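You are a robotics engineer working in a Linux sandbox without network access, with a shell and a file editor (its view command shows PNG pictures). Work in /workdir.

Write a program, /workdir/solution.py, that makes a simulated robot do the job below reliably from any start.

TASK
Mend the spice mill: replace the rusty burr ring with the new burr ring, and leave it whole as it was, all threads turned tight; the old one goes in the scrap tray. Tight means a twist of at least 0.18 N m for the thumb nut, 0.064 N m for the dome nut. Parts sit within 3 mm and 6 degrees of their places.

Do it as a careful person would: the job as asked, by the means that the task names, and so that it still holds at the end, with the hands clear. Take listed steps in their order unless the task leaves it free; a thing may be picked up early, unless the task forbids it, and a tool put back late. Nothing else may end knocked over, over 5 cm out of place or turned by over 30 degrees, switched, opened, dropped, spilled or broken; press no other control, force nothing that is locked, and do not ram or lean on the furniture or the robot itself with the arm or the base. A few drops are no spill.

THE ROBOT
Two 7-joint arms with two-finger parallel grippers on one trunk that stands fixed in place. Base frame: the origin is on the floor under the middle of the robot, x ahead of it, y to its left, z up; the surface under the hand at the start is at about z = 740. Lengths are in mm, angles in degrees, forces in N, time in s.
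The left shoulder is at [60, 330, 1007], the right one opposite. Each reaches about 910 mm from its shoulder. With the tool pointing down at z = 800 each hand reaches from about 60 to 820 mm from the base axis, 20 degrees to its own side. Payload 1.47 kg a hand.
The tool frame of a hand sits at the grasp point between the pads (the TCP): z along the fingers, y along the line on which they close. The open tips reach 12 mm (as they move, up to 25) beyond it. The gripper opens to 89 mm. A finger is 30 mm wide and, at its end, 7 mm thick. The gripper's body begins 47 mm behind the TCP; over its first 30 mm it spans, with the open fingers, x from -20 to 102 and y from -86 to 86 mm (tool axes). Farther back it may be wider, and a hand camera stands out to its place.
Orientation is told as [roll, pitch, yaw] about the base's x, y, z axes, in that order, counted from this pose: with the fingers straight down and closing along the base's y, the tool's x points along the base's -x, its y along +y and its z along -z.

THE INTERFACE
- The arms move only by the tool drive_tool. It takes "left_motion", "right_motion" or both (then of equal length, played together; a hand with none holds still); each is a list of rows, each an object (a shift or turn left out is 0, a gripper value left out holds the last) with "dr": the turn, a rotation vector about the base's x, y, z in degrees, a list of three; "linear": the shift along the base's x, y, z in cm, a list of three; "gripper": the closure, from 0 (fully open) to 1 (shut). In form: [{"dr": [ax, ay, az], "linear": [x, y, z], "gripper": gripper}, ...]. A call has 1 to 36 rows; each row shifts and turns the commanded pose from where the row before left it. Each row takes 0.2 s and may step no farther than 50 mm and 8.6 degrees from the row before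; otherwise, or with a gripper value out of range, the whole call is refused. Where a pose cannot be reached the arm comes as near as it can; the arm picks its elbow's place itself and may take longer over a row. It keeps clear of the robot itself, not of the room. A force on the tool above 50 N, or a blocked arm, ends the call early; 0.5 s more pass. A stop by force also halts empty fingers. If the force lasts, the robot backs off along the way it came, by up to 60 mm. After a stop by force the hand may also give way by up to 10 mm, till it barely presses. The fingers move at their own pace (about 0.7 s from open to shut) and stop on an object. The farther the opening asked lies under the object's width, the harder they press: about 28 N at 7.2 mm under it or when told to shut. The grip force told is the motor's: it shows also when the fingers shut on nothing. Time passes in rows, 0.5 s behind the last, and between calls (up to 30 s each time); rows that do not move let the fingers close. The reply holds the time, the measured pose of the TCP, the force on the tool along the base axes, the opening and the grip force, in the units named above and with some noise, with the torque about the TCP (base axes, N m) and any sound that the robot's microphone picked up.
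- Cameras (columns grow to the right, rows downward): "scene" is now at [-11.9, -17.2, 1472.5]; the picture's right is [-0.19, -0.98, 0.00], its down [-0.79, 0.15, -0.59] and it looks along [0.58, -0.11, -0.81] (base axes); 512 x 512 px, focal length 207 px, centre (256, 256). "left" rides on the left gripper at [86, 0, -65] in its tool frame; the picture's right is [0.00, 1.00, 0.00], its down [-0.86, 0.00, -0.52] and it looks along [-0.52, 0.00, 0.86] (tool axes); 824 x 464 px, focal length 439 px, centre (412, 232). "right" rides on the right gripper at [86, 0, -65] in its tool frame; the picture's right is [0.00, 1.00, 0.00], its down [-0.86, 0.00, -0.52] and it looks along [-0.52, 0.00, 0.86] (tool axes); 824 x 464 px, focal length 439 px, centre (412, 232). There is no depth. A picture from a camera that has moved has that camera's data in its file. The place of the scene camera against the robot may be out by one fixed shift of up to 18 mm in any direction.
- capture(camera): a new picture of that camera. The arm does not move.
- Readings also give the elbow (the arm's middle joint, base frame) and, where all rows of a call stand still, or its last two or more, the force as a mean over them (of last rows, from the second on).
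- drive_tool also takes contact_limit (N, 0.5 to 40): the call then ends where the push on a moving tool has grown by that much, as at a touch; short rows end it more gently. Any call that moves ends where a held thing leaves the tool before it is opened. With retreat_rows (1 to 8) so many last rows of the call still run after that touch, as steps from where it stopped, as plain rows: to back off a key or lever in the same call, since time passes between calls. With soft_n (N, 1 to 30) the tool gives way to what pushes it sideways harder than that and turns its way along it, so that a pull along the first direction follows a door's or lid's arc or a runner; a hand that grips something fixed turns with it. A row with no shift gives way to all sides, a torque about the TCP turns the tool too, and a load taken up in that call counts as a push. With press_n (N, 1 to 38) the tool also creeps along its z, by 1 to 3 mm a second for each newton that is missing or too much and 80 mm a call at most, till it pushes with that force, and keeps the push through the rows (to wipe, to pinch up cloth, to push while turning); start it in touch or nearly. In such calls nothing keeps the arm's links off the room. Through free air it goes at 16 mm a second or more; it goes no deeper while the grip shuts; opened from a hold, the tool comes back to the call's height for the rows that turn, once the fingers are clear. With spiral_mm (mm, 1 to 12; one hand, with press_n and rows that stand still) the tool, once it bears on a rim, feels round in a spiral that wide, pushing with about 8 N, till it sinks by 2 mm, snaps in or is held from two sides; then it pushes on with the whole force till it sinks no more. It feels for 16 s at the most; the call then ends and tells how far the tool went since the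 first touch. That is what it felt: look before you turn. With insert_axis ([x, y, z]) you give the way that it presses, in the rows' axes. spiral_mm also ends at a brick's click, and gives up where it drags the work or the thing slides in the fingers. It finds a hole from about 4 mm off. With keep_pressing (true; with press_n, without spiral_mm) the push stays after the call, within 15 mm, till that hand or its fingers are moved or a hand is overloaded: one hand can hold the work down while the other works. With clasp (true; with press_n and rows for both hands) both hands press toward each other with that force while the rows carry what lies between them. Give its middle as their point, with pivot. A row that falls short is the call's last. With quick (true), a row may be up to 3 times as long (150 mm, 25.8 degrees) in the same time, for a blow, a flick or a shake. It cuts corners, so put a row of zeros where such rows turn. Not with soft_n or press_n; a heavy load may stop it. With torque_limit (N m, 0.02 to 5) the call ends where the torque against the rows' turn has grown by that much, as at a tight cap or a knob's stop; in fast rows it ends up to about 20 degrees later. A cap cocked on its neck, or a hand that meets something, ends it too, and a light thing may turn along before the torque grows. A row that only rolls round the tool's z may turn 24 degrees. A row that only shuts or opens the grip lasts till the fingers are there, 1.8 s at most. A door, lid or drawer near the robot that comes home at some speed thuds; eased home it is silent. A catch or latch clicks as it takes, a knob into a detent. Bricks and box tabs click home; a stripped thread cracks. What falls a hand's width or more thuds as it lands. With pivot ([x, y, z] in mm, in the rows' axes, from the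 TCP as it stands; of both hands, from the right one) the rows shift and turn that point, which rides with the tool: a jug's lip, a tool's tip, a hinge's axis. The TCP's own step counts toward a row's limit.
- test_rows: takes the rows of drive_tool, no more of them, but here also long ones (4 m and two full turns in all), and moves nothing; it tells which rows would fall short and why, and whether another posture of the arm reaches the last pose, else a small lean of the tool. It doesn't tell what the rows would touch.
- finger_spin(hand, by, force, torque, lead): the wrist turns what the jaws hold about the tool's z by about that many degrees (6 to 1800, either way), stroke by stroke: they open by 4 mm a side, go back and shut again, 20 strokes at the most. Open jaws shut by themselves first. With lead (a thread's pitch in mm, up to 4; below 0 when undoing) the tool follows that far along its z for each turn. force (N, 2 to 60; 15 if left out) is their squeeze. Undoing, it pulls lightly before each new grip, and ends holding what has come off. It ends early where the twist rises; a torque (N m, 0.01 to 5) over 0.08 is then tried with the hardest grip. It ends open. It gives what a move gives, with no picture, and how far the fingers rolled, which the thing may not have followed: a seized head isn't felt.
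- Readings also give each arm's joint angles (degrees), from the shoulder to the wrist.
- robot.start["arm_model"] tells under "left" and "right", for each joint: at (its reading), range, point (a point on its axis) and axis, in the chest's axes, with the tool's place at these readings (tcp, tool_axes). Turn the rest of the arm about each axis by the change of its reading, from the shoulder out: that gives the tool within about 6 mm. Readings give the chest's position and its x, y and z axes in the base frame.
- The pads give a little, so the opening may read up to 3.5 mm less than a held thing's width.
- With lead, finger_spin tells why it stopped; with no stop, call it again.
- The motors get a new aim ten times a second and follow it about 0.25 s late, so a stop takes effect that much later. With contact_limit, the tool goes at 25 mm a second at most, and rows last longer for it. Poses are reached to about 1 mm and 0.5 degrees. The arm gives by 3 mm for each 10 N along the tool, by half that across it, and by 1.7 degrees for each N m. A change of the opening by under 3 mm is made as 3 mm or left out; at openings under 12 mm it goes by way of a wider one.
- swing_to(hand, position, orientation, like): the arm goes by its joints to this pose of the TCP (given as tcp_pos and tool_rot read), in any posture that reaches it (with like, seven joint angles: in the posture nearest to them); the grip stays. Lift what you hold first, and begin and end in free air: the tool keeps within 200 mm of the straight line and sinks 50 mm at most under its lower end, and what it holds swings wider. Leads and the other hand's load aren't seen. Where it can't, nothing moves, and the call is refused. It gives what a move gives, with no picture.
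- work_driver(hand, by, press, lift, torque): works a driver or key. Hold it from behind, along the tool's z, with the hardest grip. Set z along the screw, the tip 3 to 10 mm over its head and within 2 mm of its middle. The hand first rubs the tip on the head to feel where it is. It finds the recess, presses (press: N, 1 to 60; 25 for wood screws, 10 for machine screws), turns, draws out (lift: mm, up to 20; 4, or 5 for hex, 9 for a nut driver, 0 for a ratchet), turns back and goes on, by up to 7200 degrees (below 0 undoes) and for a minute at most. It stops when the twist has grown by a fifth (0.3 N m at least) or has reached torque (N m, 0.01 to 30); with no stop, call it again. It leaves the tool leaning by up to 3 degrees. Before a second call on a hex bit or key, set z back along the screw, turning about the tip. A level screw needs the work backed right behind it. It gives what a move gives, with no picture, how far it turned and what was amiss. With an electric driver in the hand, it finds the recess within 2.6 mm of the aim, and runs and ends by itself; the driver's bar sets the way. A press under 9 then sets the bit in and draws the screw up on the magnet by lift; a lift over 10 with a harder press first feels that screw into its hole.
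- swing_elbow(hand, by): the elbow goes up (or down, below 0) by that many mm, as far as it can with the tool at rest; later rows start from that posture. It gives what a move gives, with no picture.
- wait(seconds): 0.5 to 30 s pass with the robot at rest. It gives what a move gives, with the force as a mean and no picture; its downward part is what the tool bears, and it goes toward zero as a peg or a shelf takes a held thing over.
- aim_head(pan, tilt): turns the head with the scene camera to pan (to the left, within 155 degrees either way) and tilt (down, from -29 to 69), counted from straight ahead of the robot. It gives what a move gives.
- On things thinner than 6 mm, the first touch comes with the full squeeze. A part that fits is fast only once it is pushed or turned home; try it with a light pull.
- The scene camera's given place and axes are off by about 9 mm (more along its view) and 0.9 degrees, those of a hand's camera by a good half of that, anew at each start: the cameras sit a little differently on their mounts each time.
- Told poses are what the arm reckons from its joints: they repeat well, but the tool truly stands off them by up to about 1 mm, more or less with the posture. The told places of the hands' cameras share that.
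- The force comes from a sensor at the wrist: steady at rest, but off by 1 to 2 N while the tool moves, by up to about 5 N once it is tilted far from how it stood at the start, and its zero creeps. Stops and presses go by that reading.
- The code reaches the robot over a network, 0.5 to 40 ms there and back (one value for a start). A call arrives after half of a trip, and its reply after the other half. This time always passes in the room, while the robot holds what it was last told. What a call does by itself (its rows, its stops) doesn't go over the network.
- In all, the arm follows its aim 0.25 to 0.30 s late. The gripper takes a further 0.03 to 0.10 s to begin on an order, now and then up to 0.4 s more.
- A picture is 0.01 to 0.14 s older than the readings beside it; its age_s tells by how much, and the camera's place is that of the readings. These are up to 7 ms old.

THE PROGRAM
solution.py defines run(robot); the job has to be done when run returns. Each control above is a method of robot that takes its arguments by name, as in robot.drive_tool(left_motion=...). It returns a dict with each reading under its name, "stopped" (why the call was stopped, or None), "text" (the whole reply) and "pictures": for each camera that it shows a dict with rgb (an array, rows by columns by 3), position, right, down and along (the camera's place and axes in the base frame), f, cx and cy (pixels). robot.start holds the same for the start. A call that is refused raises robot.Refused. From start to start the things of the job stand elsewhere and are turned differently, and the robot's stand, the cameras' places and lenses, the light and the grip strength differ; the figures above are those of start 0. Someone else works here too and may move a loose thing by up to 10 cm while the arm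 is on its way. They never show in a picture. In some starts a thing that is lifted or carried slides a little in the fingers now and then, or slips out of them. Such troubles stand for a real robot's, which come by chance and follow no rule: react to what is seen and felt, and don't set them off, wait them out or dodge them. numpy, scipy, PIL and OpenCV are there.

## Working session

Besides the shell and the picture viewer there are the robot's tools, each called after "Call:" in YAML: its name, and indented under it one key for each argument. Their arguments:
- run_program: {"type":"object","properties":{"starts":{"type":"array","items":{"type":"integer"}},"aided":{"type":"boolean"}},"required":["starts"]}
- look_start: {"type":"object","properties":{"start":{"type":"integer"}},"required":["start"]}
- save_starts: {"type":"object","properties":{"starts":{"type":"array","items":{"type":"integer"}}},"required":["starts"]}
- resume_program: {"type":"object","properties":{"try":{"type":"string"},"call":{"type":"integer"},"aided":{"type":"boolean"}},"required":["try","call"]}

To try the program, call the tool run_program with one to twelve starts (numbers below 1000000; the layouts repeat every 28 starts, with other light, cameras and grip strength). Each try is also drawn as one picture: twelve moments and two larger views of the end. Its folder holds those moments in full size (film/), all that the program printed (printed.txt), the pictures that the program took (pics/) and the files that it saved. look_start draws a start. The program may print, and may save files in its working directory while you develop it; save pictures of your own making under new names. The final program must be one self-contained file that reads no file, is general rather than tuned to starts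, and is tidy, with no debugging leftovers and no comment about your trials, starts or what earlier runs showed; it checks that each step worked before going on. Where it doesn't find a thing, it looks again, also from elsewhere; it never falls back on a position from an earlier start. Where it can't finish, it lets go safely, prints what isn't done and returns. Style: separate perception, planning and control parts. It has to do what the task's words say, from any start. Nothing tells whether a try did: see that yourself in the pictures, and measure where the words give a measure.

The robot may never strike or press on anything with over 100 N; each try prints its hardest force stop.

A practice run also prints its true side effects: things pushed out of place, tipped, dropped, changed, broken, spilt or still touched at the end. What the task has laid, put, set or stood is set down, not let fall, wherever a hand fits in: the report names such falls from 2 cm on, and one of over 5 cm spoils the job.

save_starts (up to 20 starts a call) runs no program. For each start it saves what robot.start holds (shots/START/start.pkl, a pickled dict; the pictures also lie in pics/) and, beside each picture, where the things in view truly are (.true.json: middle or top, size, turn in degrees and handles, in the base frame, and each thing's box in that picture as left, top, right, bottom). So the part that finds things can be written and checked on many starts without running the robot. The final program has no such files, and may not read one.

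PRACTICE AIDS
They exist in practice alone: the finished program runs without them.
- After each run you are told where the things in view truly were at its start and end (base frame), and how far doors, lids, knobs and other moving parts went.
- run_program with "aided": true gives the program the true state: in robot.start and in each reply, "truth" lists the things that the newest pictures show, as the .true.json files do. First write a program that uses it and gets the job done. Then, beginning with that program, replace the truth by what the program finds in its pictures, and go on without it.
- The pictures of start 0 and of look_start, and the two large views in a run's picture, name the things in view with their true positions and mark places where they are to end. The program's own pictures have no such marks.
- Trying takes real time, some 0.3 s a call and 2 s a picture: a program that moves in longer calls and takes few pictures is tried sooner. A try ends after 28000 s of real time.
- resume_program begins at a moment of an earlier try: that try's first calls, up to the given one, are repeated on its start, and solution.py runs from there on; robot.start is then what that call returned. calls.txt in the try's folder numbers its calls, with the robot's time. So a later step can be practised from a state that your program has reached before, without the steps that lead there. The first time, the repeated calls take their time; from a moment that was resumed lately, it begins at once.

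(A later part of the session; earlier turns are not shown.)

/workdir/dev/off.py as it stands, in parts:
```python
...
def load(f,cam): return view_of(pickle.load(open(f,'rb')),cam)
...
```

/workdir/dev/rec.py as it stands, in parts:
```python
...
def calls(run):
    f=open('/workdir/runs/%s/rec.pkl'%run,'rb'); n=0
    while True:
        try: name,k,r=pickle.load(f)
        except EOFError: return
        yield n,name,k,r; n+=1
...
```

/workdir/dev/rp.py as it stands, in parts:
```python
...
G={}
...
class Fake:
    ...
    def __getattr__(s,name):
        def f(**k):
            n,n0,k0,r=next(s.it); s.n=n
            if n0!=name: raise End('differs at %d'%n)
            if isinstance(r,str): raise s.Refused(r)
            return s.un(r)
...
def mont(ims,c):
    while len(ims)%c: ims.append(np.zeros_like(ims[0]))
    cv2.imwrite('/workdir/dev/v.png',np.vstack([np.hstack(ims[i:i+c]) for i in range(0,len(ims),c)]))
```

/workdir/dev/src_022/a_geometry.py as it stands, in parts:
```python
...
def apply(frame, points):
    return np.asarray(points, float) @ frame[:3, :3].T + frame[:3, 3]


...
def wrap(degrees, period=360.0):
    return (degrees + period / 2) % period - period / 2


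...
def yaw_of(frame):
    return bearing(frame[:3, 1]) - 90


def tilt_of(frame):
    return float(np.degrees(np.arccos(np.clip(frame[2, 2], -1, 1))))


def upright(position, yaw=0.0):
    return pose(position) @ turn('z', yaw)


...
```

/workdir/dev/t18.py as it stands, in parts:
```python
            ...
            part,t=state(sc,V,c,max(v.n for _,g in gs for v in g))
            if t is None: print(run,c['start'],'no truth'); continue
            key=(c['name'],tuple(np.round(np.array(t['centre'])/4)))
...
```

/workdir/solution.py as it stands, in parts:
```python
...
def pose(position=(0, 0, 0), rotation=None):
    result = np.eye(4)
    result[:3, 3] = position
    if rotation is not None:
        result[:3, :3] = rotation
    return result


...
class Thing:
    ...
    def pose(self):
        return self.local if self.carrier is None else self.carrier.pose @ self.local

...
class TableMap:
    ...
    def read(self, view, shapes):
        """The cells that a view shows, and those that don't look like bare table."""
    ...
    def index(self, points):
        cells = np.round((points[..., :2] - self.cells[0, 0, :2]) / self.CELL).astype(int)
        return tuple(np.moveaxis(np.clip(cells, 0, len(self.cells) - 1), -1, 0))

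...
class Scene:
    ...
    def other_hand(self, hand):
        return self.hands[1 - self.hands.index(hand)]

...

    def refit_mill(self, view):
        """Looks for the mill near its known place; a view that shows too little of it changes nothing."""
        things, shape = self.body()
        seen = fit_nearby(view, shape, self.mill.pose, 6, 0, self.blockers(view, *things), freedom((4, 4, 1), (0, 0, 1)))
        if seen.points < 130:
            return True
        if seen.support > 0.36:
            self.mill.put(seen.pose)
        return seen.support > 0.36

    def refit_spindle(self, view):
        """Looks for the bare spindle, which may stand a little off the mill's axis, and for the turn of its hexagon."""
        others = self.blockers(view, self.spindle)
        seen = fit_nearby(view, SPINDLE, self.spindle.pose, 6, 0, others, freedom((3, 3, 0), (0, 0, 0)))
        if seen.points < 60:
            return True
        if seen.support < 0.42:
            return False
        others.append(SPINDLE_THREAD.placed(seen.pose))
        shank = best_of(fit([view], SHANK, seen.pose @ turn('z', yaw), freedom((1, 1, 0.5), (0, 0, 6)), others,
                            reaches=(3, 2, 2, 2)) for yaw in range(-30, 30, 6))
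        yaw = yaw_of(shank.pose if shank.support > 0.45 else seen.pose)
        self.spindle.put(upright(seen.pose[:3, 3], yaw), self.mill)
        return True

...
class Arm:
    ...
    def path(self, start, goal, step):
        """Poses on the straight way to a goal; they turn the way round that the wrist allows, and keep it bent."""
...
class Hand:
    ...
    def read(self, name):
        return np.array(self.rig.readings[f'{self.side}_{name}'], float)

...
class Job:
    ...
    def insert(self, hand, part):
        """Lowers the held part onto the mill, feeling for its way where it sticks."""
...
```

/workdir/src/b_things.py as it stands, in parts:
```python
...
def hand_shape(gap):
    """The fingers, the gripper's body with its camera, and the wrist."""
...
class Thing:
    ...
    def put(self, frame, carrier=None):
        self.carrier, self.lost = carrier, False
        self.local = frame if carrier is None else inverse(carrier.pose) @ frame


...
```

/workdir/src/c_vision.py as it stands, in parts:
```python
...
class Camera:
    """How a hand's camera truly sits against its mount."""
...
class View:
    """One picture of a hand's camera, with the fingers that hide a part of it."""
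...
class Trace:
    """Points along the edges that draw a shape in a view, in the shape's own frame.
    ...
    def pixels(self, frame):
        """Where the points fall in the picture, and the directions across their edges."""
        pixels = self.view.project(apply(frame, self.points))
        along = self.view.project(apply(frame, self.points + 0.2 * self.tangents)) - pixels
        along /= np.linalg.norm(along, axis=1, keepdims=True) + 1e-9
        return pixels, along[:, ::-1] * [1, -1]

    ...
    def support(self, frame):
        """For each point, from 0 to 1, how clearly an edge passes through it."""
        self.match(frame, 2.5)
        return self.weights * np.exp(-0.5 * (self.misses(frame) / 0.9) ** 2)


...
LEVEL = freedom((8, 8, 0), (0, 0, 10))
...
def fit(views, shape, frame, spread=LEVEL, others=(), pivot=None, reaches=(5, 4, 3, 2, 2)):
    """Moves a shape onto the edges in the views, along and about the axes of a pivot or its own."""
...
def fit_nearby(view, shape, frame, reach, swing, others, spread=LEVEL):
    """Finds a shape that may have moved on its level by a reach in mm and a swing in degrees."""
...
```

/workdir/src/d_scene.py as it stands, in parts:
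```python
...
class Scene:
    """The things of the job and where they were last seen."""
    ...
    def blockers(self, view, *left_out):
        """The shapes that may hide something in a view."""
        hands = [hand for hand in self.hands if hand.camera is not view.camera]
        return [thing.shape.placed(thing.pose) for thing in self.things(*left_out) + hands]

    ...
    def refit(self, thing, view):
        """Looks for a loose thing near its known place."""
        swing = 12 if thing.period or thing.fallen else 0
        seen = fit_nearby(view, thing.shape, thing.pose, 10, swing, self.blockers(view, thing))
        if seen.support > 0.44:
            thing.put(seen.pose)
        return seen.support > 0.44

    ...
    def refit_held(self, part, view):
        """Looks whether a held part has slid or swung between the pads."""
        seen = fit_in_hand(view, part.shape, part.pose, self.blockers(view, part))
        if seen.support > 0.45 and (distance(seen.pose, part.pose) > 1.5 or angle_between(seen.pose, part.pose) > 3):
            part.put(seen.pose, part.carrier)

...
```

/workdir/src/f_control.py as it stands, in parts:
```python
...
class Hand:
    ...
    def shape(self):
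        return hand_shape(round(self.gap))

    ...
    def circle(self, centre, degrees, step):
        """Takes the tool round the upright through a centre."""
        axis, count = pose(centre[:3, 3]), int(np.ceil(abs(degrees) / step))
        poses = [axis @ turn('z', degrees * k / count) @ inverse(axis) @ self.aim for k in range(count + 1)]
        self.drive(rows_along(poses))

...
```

View /workdir/dev/v.png

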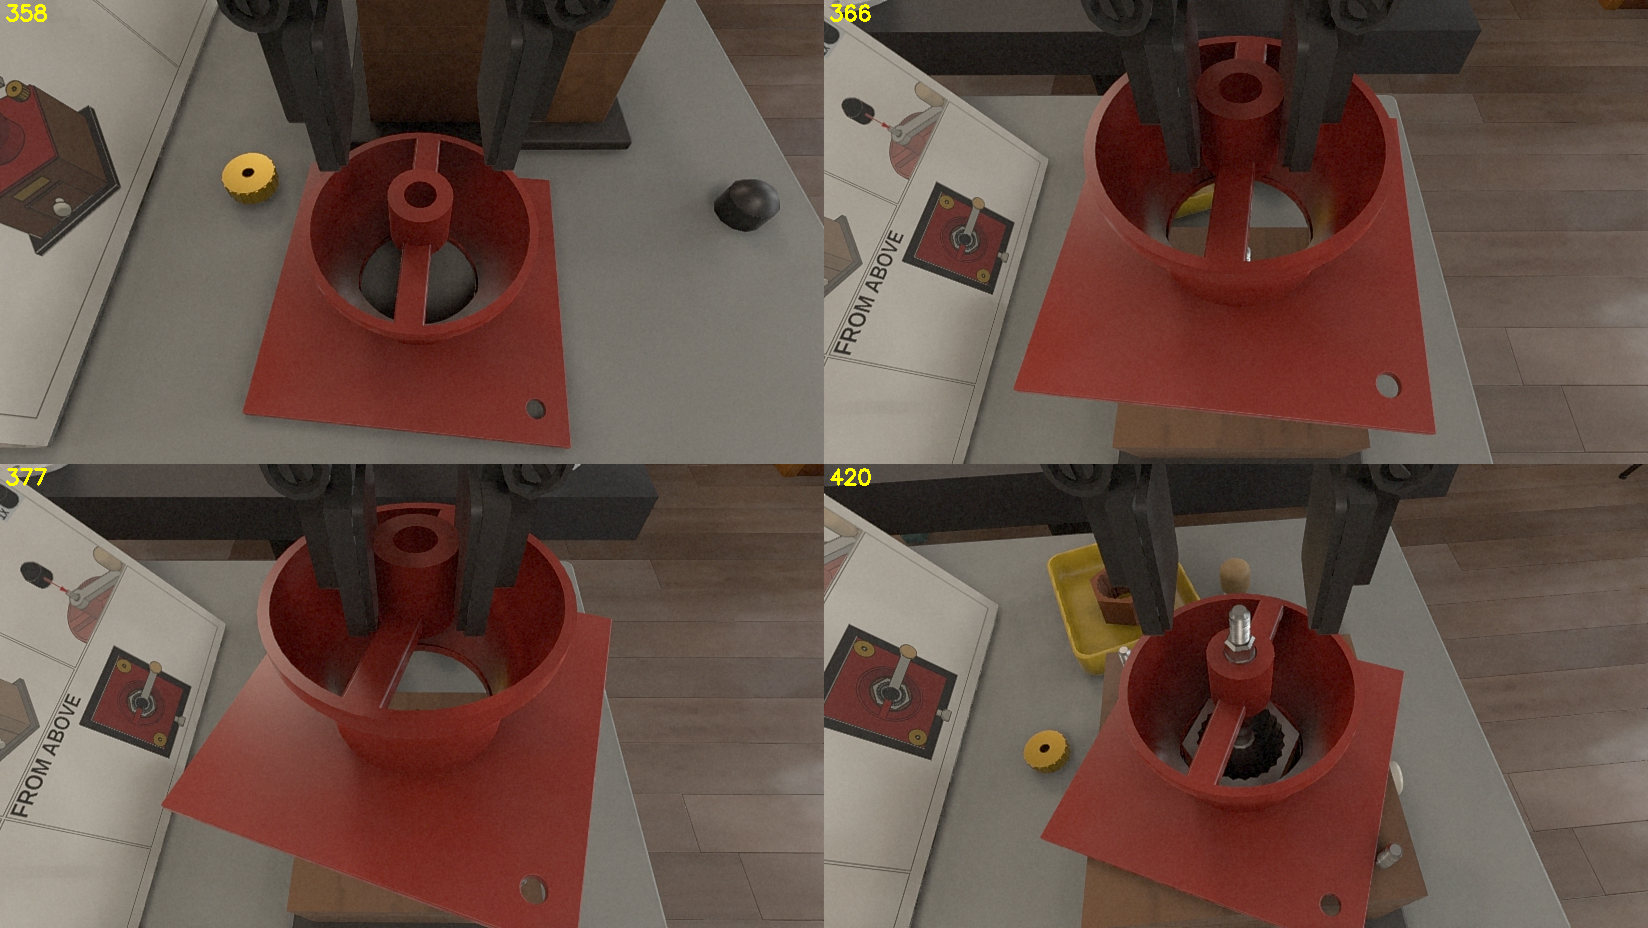

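```bash
cd /workdir; echo tray; for r in runs/02[0-3]_*; do grep -B1 "refit scrap tray" $r/log.txt | grep -o "sup [0-9.]*/[0-9]*" | head -1; done | sed 's/sup //' | sort | tr '\n' ' '; echo; for p in "new burr ring" hopper "thumb nut" crank "dome nut"; do echo "seat $p"; cat runs/02[0-3]_*/log.txt | grep "see_on_seat $p" | grep -o "sup [0-9.]*/[0-9]*" | sed 's/sup //' | sort | head -14 | tr '\n' ' '; echo; done; for p in "new burr ring" "rusty burr ring" hopper "thumb nut" crank "dome nut"; do echo "refit $p"; cat runs/02[0-3]_*/log.txt | grep -B1 "refit $p -> True" | grep -o "sup [0-9.]*/[0-9]*" | sed 's/sup //' | sort | head -10 | tr '\n' ' '; echo -n " FALSE: ";  cat runs/02[0-3]_*/log.txt | grep -B1 "refit $p -> False" | grep -o "sup [0-9.]*/[0-9]*" | sed 's/sup //' | sort | tr '\n' ' '; echo; echo "held $p"; cat runs/02[0-3]_*/log.txt | grep -B1 "refit_held $p" | grep -o "sup [0-9.]*/[0-9]*" | sed 's/sup //' | sort | head -12 | tr '\n' ' '; echo; done; echo; grep -h "refit_held hopper" runs/02[0-3]_*/log.txt | grep -o "truth yaw [-0-9.]* tilt [0-9]*" | sort | uniq -c; cat dev/rec.py
```

```text
tray
0.42/254 0.53/227 0.56/234 0.56/265 0.65/227 0.65/265 0.65/266 0.67/265 0.69/259 0.70/287 0.72/259 0.72/273 0.73/280 0.76/271 0.76/291 0.77/223 0.77/274 0.77/275 0.78/262 0.78/268 0.78/276 0.79/252 0.79/263 0.79/274 0.80/258 0.81/187 0.81/270 0.81/285 0.82/266 0.82/285 0.83/199 0.83/263 0.83/267 0.84/113 0.84/262 0.85/285 0.86/219 0.87/275 
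seat new burr ring
0.62/384 0.63/359 0.63/385 0.64/374 0.65/367 0.66/346 0.67/420 0.68/363 0.68/374 0.68/394 0.69/354 0.69/361 0.69/372 0.69/384 
seat hopper
0.53/371 0.54/360 0.68/326 0.68/374 0.69/358 0.69/373 0.69/381 0.71/318 0.71/368 0.71/370 0.71/376 0.72/367 0.73/367 0.73/372 
seat thumb nut
0.26/176 0.39/159 0.65/170 0.67/173 0.68/166 0.70/157 0.70/174 0.71/176 0.73/161 0.74/159 0.74/160 0.74/167 0.74/173 0.75/156 
seat crank
0.55/382 0.55/382 0.60/377 0.61/353 0.62/331 0.62/387 0.64/352 0.70/344 0.70/357 0.70/368 0.73/357 0.73/359 0.74/355 0.74/367 
seat dome nut
0.58/88 0.60/91 0.61/92 0.63/89 0.63/97 0.63/99 0.64/96 0.64/96 0.65/90 0.65/92 0.66/90 0.67/89 0.67/95 0.67/99 
refit new burr ring
0.58/426 0.59/426 0.60/433 0.60/439 0.61/400 0.61/437 0.62/408 0.62/434 0.63/387 0.63/400  FALSE: 
held new burr ring
0.54/319 0.55/396 0.58/315 0.59/373 0.60/383 0.60/409 0.62/372 0.62/397 0.62/406 0.63/337 0.63/388 0.63/392 
refit rusty burr ring
0.74/472 0.78/446  FALSE: 
held rusty burr ring
0.62/349 0.63/367 0.63/415 0.64/312 0.65/395 0.65/423 0.66/334 0.66/371 0.66/390 0.67/368 0.67/392 0.67/394 
refit hopper
0.52/379 0.56/376 0.64/384 0.65/384 0.67/371 0.67/384 0.68/332 0.68/385 0.69/376 0.69/380  FALSE: 
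held hopper
0.43/312 0.45/311 0.50/321 0.51/311 0.51/318 0.52/340 0.59/334 0.60/315 0.61/320 0.61/322 0.61/330 0.62/306 
refit thumb nut
0.51/154 0.52/165 0.52/231 0.53/211 0.53/233 0.55/155 0.55/252 0.55/268 0.56/245 0.56/251  FALSE: 0.12/168 0.33/154 0.33/161 0.34/86 0.36/125 0.41/112 
held thumb nut
0.51/193 0.57/247 0.59/210 0.59/231 0.60/175 0.60/197 0.60/202 0.62/202 0.62/216 0.64/217 0.64/220 0.67/273 
refit crank
0.56/420 0.59/399 0.64/398 0.65/435 0.65/436 0.66/402 0.66/422 0.67/427 0.68/418 0.68/436  FALSE: 0.10/273 0.30/288 0.34/341 0.35/439 0.41/255 
held crank
0.60/284 0.64/250 0.64/379 0.65/260 0.65/292 0.66/269 0.66/282 0.66/306 0.67/246 0.67/267 0.68/245 0.69/234 
refit dome nut
0.46/92 0.56/102 0.60/92 0.67/92 0.70/96 0.70/98 0.71/93 0.71/96 0.71/96 0.72/86  FALSE: 0.13/94 0.43/98 
held dome nut
0.27/123 0.37/104 0.63/92 0.63/93 0.64/116 0.64/81 0.64/98 0.69/109 0.69/113 0.69/96 0.70/109 0.70/82 

      1 truth yaw -120.0 tilt 4
      1 truth yaw -166.0 tilt 1
     19 truth yaw -180.0 tilt 0
      1 truth yaw -180.0 tilt 2
      2 truth yaw 0.0 tilt 0
      1 truth yaw 161.0 tilt 2
      2 truth yaw 161.0 tilt 5
      1 truth yaw 161.0 tilt 6
      4 truth yaw 165.0 tilt 0
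      1 truth yaw 174.0 tilt 0
      1 truth yaw 174.0 tilt 1
      1 truth yaw 179.0 tilt 0
     46 truth yaw 180.0 tilt 0
      3 truth yaw 180.0 tilt 1
import pickle,cv2,numpy as np,sys
def calls(run):
    f=open('/workdir/runs/%s/rec.pkl'%run,'rb'); n=0
    while True:
        try: name,k,r=pickle.load(f)
        except EOFError: return
        yield n,name,k,r; n+=1
def img(r):
    p=list(r['pictures'].values())[0]; return cv2.imdecode(p['rgb'],1)
if __name__=='__main__':
    # rec.py run pic n n n | rec.py run truth name n n n
    run,what=sys.argv[1:3]
    if what=='pic':
        want=[int(a) for a in sys.argv[3:]]; ims=[]
        for n,name,k,r in calls(run):
            if n in want:
                im=img(r)[::-1,::-1,::-1]; im=(255*(im/255.)**0.7).astype(np.uint8).copy(); cv2.putText(im,str(n),(5,20),0,0.7,(0,255,255),2); ims.append(im)
            if n>=max(want): break
        c=2 if len(ims)>1 else 1
        while len(ims)%c: ims.append(np.zeros_like(ims[0]))
        cv2.imwrite('/workdir/dev/v.png',np.vstack([np.hstack(ims[i:i+c]) for i in range(0,len(ims),c)]))
    else:
        names=sys.argv[3].split(','); want=[int(a) for a in sys.argv[4:]]
        for n,name,k,r in calls(run):
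            if n in want and isinstance(r,dict): print(n,[(t['name'][:9],t['centre'],t['yaw'],t['tilt']) for t in r.get('truth') or [] if 'centre' in t and any(x in t['name'] for x in names)])
            if n>=max(want): break
```

```bash
cd /workdir; cat > dev/dump.py <<'E'
# replays runs with their own program and dumps the inputs of each local fit
import sys,os,pickle,cv2,glob,numpy as np,tempfile,time
sys.path.insert(0,'/workdir/dev')
from rec import calls
class End(BaseException): pass
class Fake:
    class Refused(Exception): pass
    def __init__(s,run,last): s.it=calls(run); s.start=s.un(next(s.it)[3]); s.n=0; s.last=last; s.truth=[]
    def un(s,r):
        r=dict(r); s.raw=r.get('pictures'); r['pictures']={k:{**p,'rgb':cv2.imdecode(p['rgb'],1)} for k,p in (r.get('pictures') or {}).items()}; return r
    def __getattr__(s,name):
        def f(**k):
            try: n,n0,k0,r=next(s.it)
            except StopIteration: raise End('end')
            s.n=n
            if n0!=name or n>s.last: raise End('differs at %d'%n)
            if isinstance(r,str): raise s.Refused(r)
            if name=='capture': s.pic=r['pictures'][k['camera']]; s.truth=r.get('truth') or []; s.picn=n
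            return s.un(r)
        return f
def dump(run,last):
    src=open('/workdir/runs/%s/solution.py'%run).read(); G={}
    exec(src,G); G['_Proxy']._save=lambda *a:None
    fk=Fake(run,last); out=[]; pics={}
    S=G['Scene']
    def hook(name):
        fn=getattr(S,name)
        def w(sc,*a):
            view=a[-1]; th=a[0] if len(a)>1 else None
            hand=[h for h in sc.hands if h.camera is view.camera][0]; oh=sc.other_hand(hand)
            every=[sc.mill,sc.spindle,*sc.studs,sc.tray,*sc.parts]
            pics[fk.picn]=fk.pic
            out.append(dict(run=run,n=fk.picn,kind=name,thing=every.index(th) if th else None,name=th.name if th else None,error=view.camera.error.copy(),tcp=view.tool[:3,3].copy(),gap=hand.gap,
              things=[(t.pose.copy() if t.local is not None else None,t.known,t.fallen,getattr(t,'mounted',False)) for t in every],other=(oh.pose,oh.gap),truth=fk.truth,hand=hand.pose))
            return fn(sc,*a)
        setattr(S,name,w)
    for n in ('refit','refit_held','see_on_seat','refit_mill','refit_spindle'): hook(n)
    os.chdir(tempfile.mkdtemp()); so=sys.stdout; sys.stdout=open(os.devnull,'w')
    try: G['run'](fk)
    except End as e: print(run,e,file=so)
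    sys.stdout=so
    os.makedirs('/workdir/dev/fits',exist_ok=True); pickle.dump((out,pics),open('/workdir/dev/fits/%s.pkl'%run,'wb')); print(run,len(out),fk.n,flush=True)
if __name__=='__main__':
    for a in sys.argv[1:]:
        run,_,last=a.partition(':'); dump(run,int(last or 9999))
E
cd dev; grep -c _DROPS= ../runs/02[0-3]_*/solution.py | grep -v ":1" | head -3; grep -l "^_DROPS=0" ../runs/02*/solution.py | wc -l
(OMP_NUM_THREADS=1 python dump.py 023_start305 023_start306:322 023_start283 023_start284 023_start296 023_start294 020_start112 020_start114 020_start115 020_start116 020_start117 020_start123 > /tmp/a0 2>&1 &); OMP_NUM_THREADS=1 python dump.py 023_start298 023_start286 023_start282 023_start287 023_start288 023_start289 020_start127 020_start128 020_start131 020_start134 020_start138 020_start13 > /tmp/a1 2>&1 & sleep 400; cat /tmp/a0 /tmp/a1
```

```text
../runs/020_start112/solution.py:0
../runs/020_start114/solution.py:0
../runs/020_start115/solution.py:0
10
023_start305 61 772
023_start306 differs at 323
023_start306 14 323
023_start283 66 844
023_start284 58 745
023_start296 61 802
023_start294 56 684
020_start112 57 8947
020_start114 63 8196
023_start298 53 666
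023_start286 57 729
023_start282 60 750
023_start287 51 688
023_start288 51 659
023_start289 56 671
020_start127 74 8773
020_start128 differs at 10000
020_start128 48 10000
```

```bash
cd /workdir; W=170 dev/ll 023_start283 96 125; W=170 dev/ll 023_start283 378 396;  grep -n "refit_held hopper\|refit hopper" runs/023_start298/log.txt runs/023_start286/log.txt| cut -c1-150
```

```text
 96 n1 t229 p[573.9 19.7 920.3] r[0.1 2.5 -179.9] F[-0.1 -1 0.5] Tz0.01 g14
== back_off_crank right
 97 R n1 t230 p[513.4 16.1 923.1] r[-0.1 -60.2 20.1] F[-0.4 0.3 0.5] Tz-0.05 g50.4
 98 R n5 t232 p[456.4 -4.6 957.9] r[-0.1 -60.2 20.1] F[-0.6 0.7 0.5] Tz-0.10 g50.4
== send_home right
 99 R n8 t234 p[456.8 -5 1122.2] r[-0.1 -60.2 20] F[-0.7 0.7 0.2] Tz-0.12 g50.4 right hand out of reach approached as far as the arm can: row 7 (row 7: the arm would meet
 100 swing_to REFUSED it found no way there; nothing moved
 101 R n36 t237 p[432.9 -80.4 1124.5] r[0.3 -60.1 -46.2] F[-0.5 0 0.6] Tz0.04 g50.4 right hand out of reach approached as far as the arm can: row 11 (row 11: the arm woul
 102 R n21 t237 p[432.9 -80.4 1124.5] r[0.2 -60.2 -46.2] F[-0.5 0.2 0.5] Tz0.03 g50.4 right hand out of reach approached as far as the arm can: row 1 (row 1: the arm woul
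 103 R n36 t238 p[432.9 -80.4 1124.5] r[0.2 -60.2 -46.2] F[-0.6 0.1 0.6] Tz0.05 g50.4 right hand out of reach approached as far as the arm can: row 1 (row 1: the arm woul
 104 R n11 t239 p[432.9 -80.4 1124.5] r[0.2 -60.2 -46.2] F[-0.5 0.1 0.6] Tz0.05 g50.4 right hand out of reach approached as far as the arm can: row 1 (row 1: the arm woul
 105 swing_to REFUSED it found no way there; nothing moved
 106 R n36 t240 p[432.9 -80.4 1124.5] r[0.2 -60.2 -46.2] F[-0.6 0.1 0.7] Tz0.05 g50.4 right hand out of reach approached as far as the arm can: row 1 (row 1: the arm woul
 107 R n11 t240 p[432.9 -80.4 1124.5] r[0.2 -60.2 -46.2] F[-0.6 0.2 0.6] Tz0.04 g50.4 right hand out of reach approached as far as the arm can: row 1 (row 1: the arm woul
 108 R n36 t241 p[432.9 -80.5 1124.5] r[0.2 -60.2 -46.2] F[-0.6 0.1 0.4] Tz0.05 g50.4 right hand out of reach approached as far as the arm can: row 1 (row 1: the arm woul
 109 R n11 t242 p[432.9 -80.4 1124.5] r[0.2 -60.2 -46.2] F[-0.6 0.1 0.6] Tz0.05 g50.4 right hand out of reach approached as far as the arm can: row 1 (row 1: the arm woul
PRINT Trying to take off the crank: the right hand did not get where it was sent.
 110 n1 t243 p[573.8 19.7 920.3] r[0.1 2.6 -180] F[-0.2 -0.8 0.6] Tz0.01 g24.4
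== take_off crank
== recover crank
== free crank
== send_home right
 111 R n12 t246 p[329.4 -420.3 1124.8] r[0.2 0.1 -78.4] F[-0.1 0 -0.1] Tz0.01 g50.4
 112 R n6 {cl: 10} t248 p[329.5 -420.2 1100] r[0.2 0 -78.4] F[-0.2 0.1 0.2] Tz0.01 g50.4
== close_on_mill left crank .
 113 n3 t249 p[573.8 19.7 965.2] r[0 2.6 -179.9] F[-0.1 -0.6 0.1] Tz0.00 g24.4
 114 n1 t250 p[573.8 19.6 965.2] r[0 2.6 -179.9] F[-0.1 -0.7 0.1] Tz0.01 g28.4
 115 n2 t251 p[573.8 19.7 965.2] r[0 2.6 -179.9] F[-0.2 -0.7 0.1] Tz0.00 g28.4
 116 n2 {cl: 10} t252 p[573.8 19.7 965.2] r[0 2.6 -179.9] F[0 -0.6 0.2] Tz0.01 g28.4
== check_mill left
 117 capture left
 * fit_among -> seen([604.9 19.5 822.2] yaw -0.1 tilt 0 sup 0.78/178) 0.1s
 118 n2 t253 p[574 19.6 955.2] r[0 2.6 -179.9] F[-0.2 -0.8 0.6] Tz0.01 g28.4
 119 n12 {cl: 5} t256 p[573.9 19.8 920.4] r[0 2.6 -179.9] F[-0.2 -1 0.4] Tz0.02 g28.4
 120 n1 t257 p[573.9 19.7 920.4] r[0 2.6 -180] F[-0.1 -1.1 0.4] Tz0.00 g14
 121 n13 {cl: 20} t260 p[573.6 20 956.2] r[0 2.7 -179.9] F[-0.2 -0.6 -0.4] Tz0.00 g14
== park left crank
 122 n8 t265 p[494.9 -109.1 956.3] r[0 -0.2 179.8] F[-0.2 -0.7 -0.7] Tz0.00 g14
 123 n5 t266 p[495.8 -108.5 873.1] r[0 -0.2 179.8] F[-0.1 -0.6 -0.7] Tz0.01 g14
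 124 n13 {cl: 10} t270 p[495.4 -108.3 812.5] r[0 -0.2 179.8] F[-0.1 -0.8 -0.7] Tz0.02 g14
 125 capture left
 * fit_among -> seen([524.2 -108.2 787.4] yaw 0.3 tilt 14.9 sup 0.76/288) 0.1s
 * refit_held crank ->  ERR [-0.1 -0.5 0.1] ty -179 tilt 16 0.1s
== set_down left [503.9 -108.5 771.4] yaw -181 tilt 15
 378 n1 t751 p[565.5 69.1 864.1] r[-0.2 47.9 89.7] F[0.7 -0.3 -0.2] Tz-0.06 g44
 379 n4 t753 p[565.4 69.9 886] r[-0.2 47.9 89.7] F[0.4 -0.7 -2.4] Tz-0.04 g44
== insert left new burr ring
 380 n6 t754 p[565.5 69.8 980.5] r[-0.2 47.8 89.8] F[0.4 -0.4 -2.5] Tz-0.04 g44
 381 n26 t760 p[596.5 15.5 980.8] r[-0.3 47.9 -150.7] F[-0.9 0.8 0] Tz-0.10 g44
 382 n5 {cl: 10} t762 p[596.9 15.6 964.4] r[-0.3 47.8 -150.7] F[-0.3 1.2 -0.3] Tz-0.12 g44
 383 capture left
 * fit_among -> seen([604.5 20.1 922.6] yaw -240.6 tilt 0.2 sup 0.71/427) 0.1s
 * refit_held new burr ring ->  ERR [-0.6 -0.8 0.2] ty 120 tilt 0 0.1s
 * fit_among -> seen([604.7 19.8 821.6] yaw -0.2 tilt 0 sup 0.76/170) 0.1s
 384 n2 t763 p[595.8 15.6 964] r[-0.3 47.8 -150.7] F[-0.3 0.9 -0.2] Tz-0.08 g44
== sink left new burr ring [597.2 15.1 851.8] yaw -150 tilt 48
 385 n36 {cl: 3} t770 p[596.5 15.6 857.6] r[-0.2 47.8 -150.7] F[-0.2 0 -0.5] Tz-0.06 g44 row 32 : TOUCH
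 386 n9 {cl: 3} t771 p[597 15.2 857.2] r[-0.3 47.9 -150.7] F[-0.6 0.9 1.7] Tz-0.08 g44 row 4 : TOUCH
 387 n3 {'press_n': 6 'spiral_mm': 3} t788 p[596.1 16.1 856.5] r[1.2 48.1 -149.4] F[1.6 -1 4.7] Tz-0.20 g44 the left tool went since the first touch: [0.1 1 -0.2]
 388 n3 {'press_n': 6 'spiral_mm': 4} t799 p[596.2 15 856.1] r[0.6 48.4 -147.3] F[-0.6 0.3 2.6] Tz-0.06 g44 the left tool went since the first touch: [0.2 -1.2 -0.3] row 
 389 n3 {'press_n': 6 'spiral_mm': 5} t817 p[595.9 14.9 855.7] r[0.4 48.7 -148.1] F[-1.7 1.6 9.7] Tz-0.18 g44 the left tool went since the first touch: [-0.3 0 -0.4]
 390 n36 {cl: 20} t824 p[595.9 15.7 955.2] r[0.4 48.7 -148.1] F[-0.2 1.1 -0.3] Tz-0.11 g44
 391 n2 {cl: 20} t825 p[596 15.7 957.7] r[0.4 48.7 -148.1] F[0 0.6 -0.5] Tz-0.06 g44
PRINT Trying to put on the new burr ring: the new burr ring did not go onto its seat.
== put_on new burr ring
== recover new burr ring
== insert left new burr ring
 392 n2 t826 p[595.4 15.9 964.4] r[0.4 48.7 -148.1] F[0.6 0.7 -0.5] Tz-0.02 g44
 393 n2 t827 p[597.2 15.1 964.2] r[-0.4 47.9 -150.7] F[0.1 0.6 -0.1] Tz-0.04 g44
 394 capture left
 * fit_among -> seen([605.1 19.9 918.7] yaw -240.7 tilt 0.4 sup 0.71/429) 0.1s
 * refit_held new burr ring ->  ERR [0.2 -0.2 0.7] ty 119 tilt 1 0.1s
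 * fit_among -> seen([604.5 20 821.6] yaw -0.2 tilt 0 sup 0.76/153) 0.1s
 395 n26 t833 p[604.7 30.3 966.8] r[-0.5 48.3 89.8] F[1 -0.5 -2] Tz-0.09 g44
== sink left new burr ring [604.5 29.5 855.1] yaw -270 tilt 48
 396 n36 {cl: 3} t839 p[604.9 30.3 866.9] r[-0.5 48.3 89.8] F[0.8 -0.8 -0.7] Tz-0.06 g44 row 27 : TOUCH
runs/023_start298/log.txt:368:  * refit_held hopper -> . ERR [-0.8 -0.   0.2] truth yaw 180.0 tilt 0 0.2s
runs/023_start298/log.txt:474:  * refit hopper -> True ERR [-0.4 -0.9  0.3] truth yaw 180.0 tilt 0 0.1s
runs/023_start298/log.txt:485:  * refit_held hopper -> . ERR [ 0.2 -1.   0.8] truth yaw 180.0 tilt 0 0.1s
runs/023_start298/log.txt:504:  * refit_held hopper -> . ERR [-0.7 -1.2  0.3] truth yaw 180.0 tilt 0 0.1s
runs/023_start286/log.txt:374:  * refit_held hopper -> . ERR [-0.6 -0.8  0.6] truth yaw 165.0 tilt 0 0.1s
runs/023_start286/log.txt:537:  * refit hopper -> True ERR [ 0.2 -0.1  0.1] truth yaw 165.0 tilt 0 0.1s
runs/023_start286/log.txt:547:  * refit_held hopper -> . ERR [-0.7 -0.1  1. ] truth yaw -180.0 tilt 0 0.1s
runs/023_start286/log.txt:559:  * refit_held hopper -> . ERR [-0.2 -0.5  0.8] truth yaw 165.0 tilt 0 0.1s
runs/023_start286/log.txt:575:  * refit hopper -> True ERR [0.5 0.1 0.1] truth yaw 166.0 tilt 0 0.1s
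runs/023_start286/log.txt:586:  * refit_held hopper -> . ERR [-0.6 -0.5  0.3] truth yaw 180.0 tilt 0 0.1s
```

```bash
cd /workdir; cat /tmp/a0 /tmp/a1; ls dev/fits; pgrep -af dump.py; grep "^   10[01] " runs/023_start283/log.txt | cut -c1-400; sed -n '/^99 \|^ *99[ :]/p' runs/023_start283/calls.txt | cut -c1-300; python - <<'E'
import sys; sys.path.insert(0,'/workdir/dev')
from rec import calls
for n,name,k,r in calls('023_start283'):
    if n in (96,98,99,101): print(n,[l for l in r['text'].split('\n') if 'reach' in l or 'joint' in l or 'elbow' in l or 'tcp' in l])
    if n>101: break
E
```

```text
023_start305 61 772
023_start306 differs at 323
023_start306 14 323
023_start283 66 844
023_start284 58 745
023_start296 61 802
023_start294 56 684
020_start112 57 8947
020_start114 63 8196
020_start115 70 9454
020_start116 65 1404
023_start298 53 666
023_start286 57 729
023_start282 60 750
023_start287 51 688
023_start288 51 659
023_start289 56 671
020_start127 74 8773
020_start128 differs at 10000
020_start128 48 10000
020_start112.pkl
020_start114.pkl
020_start115.pkl
020_start116.pkl
020_start127.pkl
020_start128.pkl
023_start282.pkl
023_start283.pkl
023_start284.pkl
023_start286.pkl
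023_start287.pkl
023_start288.pkl
023_start289.pkl
023_start294.pkl
023_start296.pkl
023_start298.pkl
023_start305.pkl
023_start306.pkl
   100 swing_to REFUSED it found no way there; nothing moved
   101 drive r n36  t237 p[432.9, -80.4, 1124.5] r[0.3, -60.1, -46.2] F[-0.5, 0.0, 0.6] Tz0.04 g50.4 j3=51 right hand out of reach, approached as far as the arm can: row 11 (row 11: the arm would meet the other arm; short by 6.0 mm and 5.0 degrees)
99 233.9 s drive_tool
96 ['left_tcp_pos: [573.9, 19.7, 920.3]', 'left_joint angles: [35.7, 25.7, -5.1, 91.0, 1.1, 61.1, 30.7]', 'left_elbow: [204.0, 232.0, 1248.1]', 'right_tcp_pos: [513.4, 16.1, 923.0]', 'right_joint angles: [10.8, 7.9, 28.9, 129.8, -129.8, 24.7, -41.0]', 'right_elbow: [139.1, -289.0, 1291.1]', "left joints allow a turn about the tool's z of: [220.0, -170.0]"]
98 ['left_tcp_pos: [573.9, 19.7, 920.3]', 'left_joint angles: [35.7, 25.7, -5.1, 91.1, 1.0, 61.0, 30.7]', 'left_elbow: [204.0, 232.0, 1248.1]', 'right_tcp_pos: [456.4, -4.6, 957.9]', 'right_joint angles: [11.3, -8.1, 29.2, 139.7, -122.4, 18.4, -42.3]', 'right_elbow: [58.8, -303.9, 1304.1]', "right joints allow a turn about the tool's z of: [220.0, -210.0]"]
99 ['left_tcp_pos: [573.8, 19.8, 920.3]', 'left_joint angles: [35.7, 25.7, -5.1, 91.1, 1.0, 61.0, 30.7]', 'left_elbow: [204.0, 232.0, 1248.1]', 'right_tcp_pos: [456.8, -5.0, 1122.2]', 'right_joint angles: [22.0, -24.4, 15.4, 138.5, -56.3, 12.8, -110.7]', 'right_elbow: [-15.2, -345.0, 1295.0]', 'right hand out of reach, approached as far as the arm can: row 7 (row 7: the arm would meet the other arm; short by 19.0 mm and 0.0 degrees)', "right joints allow a turn about the tool's z of: [0.0, -40.0]"]
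101 ['left_tcp_pos: [573.9, 19.8, 920.3]', 'left_joint angles: [35.7, 25.7, -5.1, 91.1, 1.0, 61.0, 30.7]', 'left_elbow: [204.0, 232.0, 1248.1]', 'right_tcp_pos: [432.9, -80.4, 1124.5]', 'right_joint angles: [8.7, -3.9, 51.2, 110.0, -53.9, 93.5, -67.4]', 'right_elbow: [66.1, -288.0, 1302.0]', 'right hand out of reach, approached as far as the arm can: row 11 (row 11: the arm would meet the other arm; short by 6.0 mm and 5.0 degrees)', "right joints allow a turn about the tool's z of: [60.0, -100.0]"]
```

```bash
cd /workdir; pkill -f dump.py; cat > dev/t22.py <<'E'
# local fits on dumped cases: t22.py kind name [-v]
import sys,glob,time
sys.path.insert(0,'/workdir/dev')
from rp import *
class H:
    def __init__(s,pose_,gap,cam): s.pose=pose_; s.gap=gap; s.camera=cam; s.shape=hand_shape(round(gap))
def cases(kind=None,name=None,runs='*'):
    for f in sorted(glob.glob('/workdir/dev/fits/%s.pkl'%runs)):
        out,pics=pickle.load(open(f,'rb')); seen=collections.Counter()
        for c in out:
            if kind and c['kind']!=kind: continue
            if name and name not in (c['name'] or ''): continue
            seen[c['kind'],c['name']]+=1
            if seen[c['kind'],c['name']]>8: continue
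            cam=Camera(); cam.error=c['error']; p=pics[c['n']]; p={**p,'rgb':cv2.imdecode(p['rgb'],1)}
            v=View(p,cam,c['tcp'],c['gap']); v.rgb=p['rgb']
            hand=H(c['hand'],c['gap'],cam); sc=Scene([hand,H(*c['other'],Camera())])
            every=[sc.mill,sc.spindle,*sc.studs,sc.tray,*sc.parts]
            for t,(po,known,fallen,mounted) in zip(every,c['things']):
                if po is not None: t.put(po,t.base if mounted else None)
                t.lost=not known; t.fallen=fallen
            th=every[c['thing']] if c['thing'] is not None else None
            if c['kind']=='refit_held': th.put(th.pose,hand)
            yield c,sc,th,v
def err(c,th,frame):
    cen=apply(frame,th.shape.middle); ts=[q for q in c['truth'] if th.name in q['name'] and 'centre' in q]
    if not ts: return None
    q=min(ts,key=lambda q:np.linalg.norm(q['centre']-cen))
    return cen-q['centre'],(wrap(yaw_of(frame)-q['yaw'],min(th.period,180)) if th.period else 0),tilt_of(frame)-q['tilt']
def overlay(v,shape,frame,others):
    im=(255*(v.rgb[...,::-1]/255.)**0.7).astype(np.uint8); im=cv2.resize(im,None,fx=2,fy=2)
    t=Trace(v,shape,frame,others); s=t.support(frame)
    for p,w in zip(t.pixels(frame)[0],s): cv2.circle(im,tuple(((p+0.5)*2).round().astype(int)),1,(0,int(255*w),int(255*(1-w))),-1)
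    return im[::-1,::-1].copy()
if __name__=='__main__':
    kind,name=sys.argv[1:3]; last=[]
    for fn in ('fit_nearby','fit_in_hand','fit_among'):
        def mk(f):
            def w(*a,**k): r=f(*a,**k); last.append(r); return r
            return w
        G[fn]=mk(G[fn])
    rows=[]
    for c,sc,th,v in cases(kind,name):
        t=time.time(); r=getattr(sc,kind)(th,v); s=r if isinstance(r,Sighting) else last[-1]; e=err(c,th,s.pose)
        rows.append((s.support,'%s %d %s sup %.2f/%d'%(c['run'],c['n'],th.name,s.support,s.points)+(' err %s yaw %.1f tilt %.1f'%e if e else ' no truth')+' %.1fs'%(time.time()-t),e))
    rows.sort(key=lambda r:r[0])
    for k,(s,l,e) in enumerate(rows):
        if k<5 or '-v' in sys.argv or e is None or np.abs(e[0]).max()>2.2 or abs(e[1])>2 or abs(e[2])>4: print(l)
    print(len(rows),'cases, median support %.2f'%np.median([r[0] for r in rows]))
E
cd dev; python t22.py refit tray; python t22.py refit hopper; python t22.py refit_held hopper; python t22.py see_on_seat hopper; python - <<'E'
from t22 import *
ims=[]
for c,sc,th,v in cases('refit','tray','023_start30[56]'):
    s=fit_nearby(v,th.shape,th.pose,10,12,sc.blockers(v,th)); ims.append(overlay(v,th.shape,s.pose,sc.blockers(v,th))[:640,350:1300])
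    q=[q for q in c['truth'] if 'tray' in q['name']]; print(q)
    f=upright([*q[-1]['centre'][:2],th.pose[2,3]],q[-1]['yaw']); s=fit([v],th.shape,f,LEVEL,sc.blockers(v,th)); print(s.support,s.pose[:3,3]);  ims.append(overlay(v,th.shape,s.pose,sc.blockers(v,th))[:640,350:1300])
mont(ims,2)
E
```

```text
023_start306 321 scrap tray sup 0.42/254 err [-1.2 -1.1 -1. ] yaw -2.1 tilt 0.0 0.1s
020_start114 468 scrap tray sup 0.65/266 err [ 0.3 -0.4 -0.9] yaw -0.0 tilt 0.0 0.1s
023_start287 320 scrap tray sup 0.65/265 err [ 0.1 -1.6  0.5] yaw 0.0 tilt 0.0 0.1s
023_start282 322 scrap tray sup 0.72/259 err [ 0.6  0.4 -0.6] yaw 0.2 tilt 0.0 0.1s
020_start127 473 scrap tray sup 0.72/273 err [ 0.5 -0.3  0.2] yaw -0.2 tilt 0.0 0.1s
19 cases, median support 0.79
023_start305 358 hopper sup 0.52/379 err [ 0.1 -0.7 -0.2] yaw 5.9 tilt 0.0 0.1s
020_start115 526 hopper sup 0.67/384 err [ 0.6 -0.2 -0.3] yaw 0.7 tilt 0.0 0.1s
023_start288 365 hopper sup 0.69/382 err [ 0.7  0.7 -1.1] yaw 0.6 tilt 0.0 0.1s
023_start287 376 hopper sup 0.70/377 err [ 0.9 -0.2  1. ] yaw 0.0 tilt 0.0 0.1s
020_start114 512 hopper sup 0.72/330 err [-0.  -0.3 -0.4] yaw -0.2 tilt 0.0 0.1s
20 cases, median support 0.73
023_start305 388 hopper sup 0.43/312 err [-0.3  0.1  0.6] yaw 19.2 tilt 1.0 0.2s
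023_start305 410 hopper sup 0.45/311 err [-0.2 -0.4 -0.3] yaw 18.8 tilt -1.0 0.2s
023_start305 366 hopper sup 0.50/321 err [-0.  -0.2  0.2] yaw 5.7 tilt 0.2 0.1s
023_start305 377 hopper sup 0.51/318 err [ 0.4 -0.3  0.2] yaw 19.4 tilt -0.5 0.2s
023_start305 398 hopper sup 0.51/311 err [-0.  -0.6  0.2] yaw 18.8 tilt -0.1 0.2s
023_start305 300 hopper sup 0.52/340 err [-0.1 -0.4 -0.1] yaw 5.7 tilt -0.5 0.1s
44 cases, median support 0.67
023_start305 420 hopper sup 0.53/371 err [ 0.8 -0.4  0. ] yaw 17.9 tilt 0.0 0.1s
020_start115 542 hopper sup 0.68/374 err [-0.3 -0.7 -0.2] yaw 0.8 tilt 0.3 0.1s
023_start287 393 hopper sup 0.71/368 err [ 0.2 -0.2  0.1] yaw 0.0 tilt 0.2 0.1s
020_start114 553 hopper sup 0.71/318 err [ 0.4 -0.7  0.1] yaw -0.0 tilt 0.0 0.1s
020_start116 595 hopper sup 0.73/373 err [-0.2 -0.6 -0.5] yaw -0.4 tilt 0.3 0.1s
18 cases, median support 0.75
[{'name': 'scrap tray', 'top': [376.0, 94.0, 744.0], 'size': [114.0, 94.0], 'yaw': -161.0}, {'name': 'scrap tray', 'centre': [376.0, 94.0, 753.0], 'size': [120.0, 100.0, 26.0], 'yaw': -161.0, 'tilt': 0, 'foot_top_z': [740.0, 766.0]}]
0.831631239249565 [375.5  94.3 739.8]
[{'name': 'scrap tray', 'top': [476.0, 10.0, 744.0], 'size': [114.0, 94.0], 'yaw': 150.0}, {'name': 'scrap tray', 'centre': [476.0, 10.0, 753.0], 'size': [120.0, 100.0, 26.0], 'yaw': 150.0, 'tilt': 0, 'foot_top_z': [740.0, 766.0]}]
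0.7322874869524563 [476.5  10.  739.5]
```

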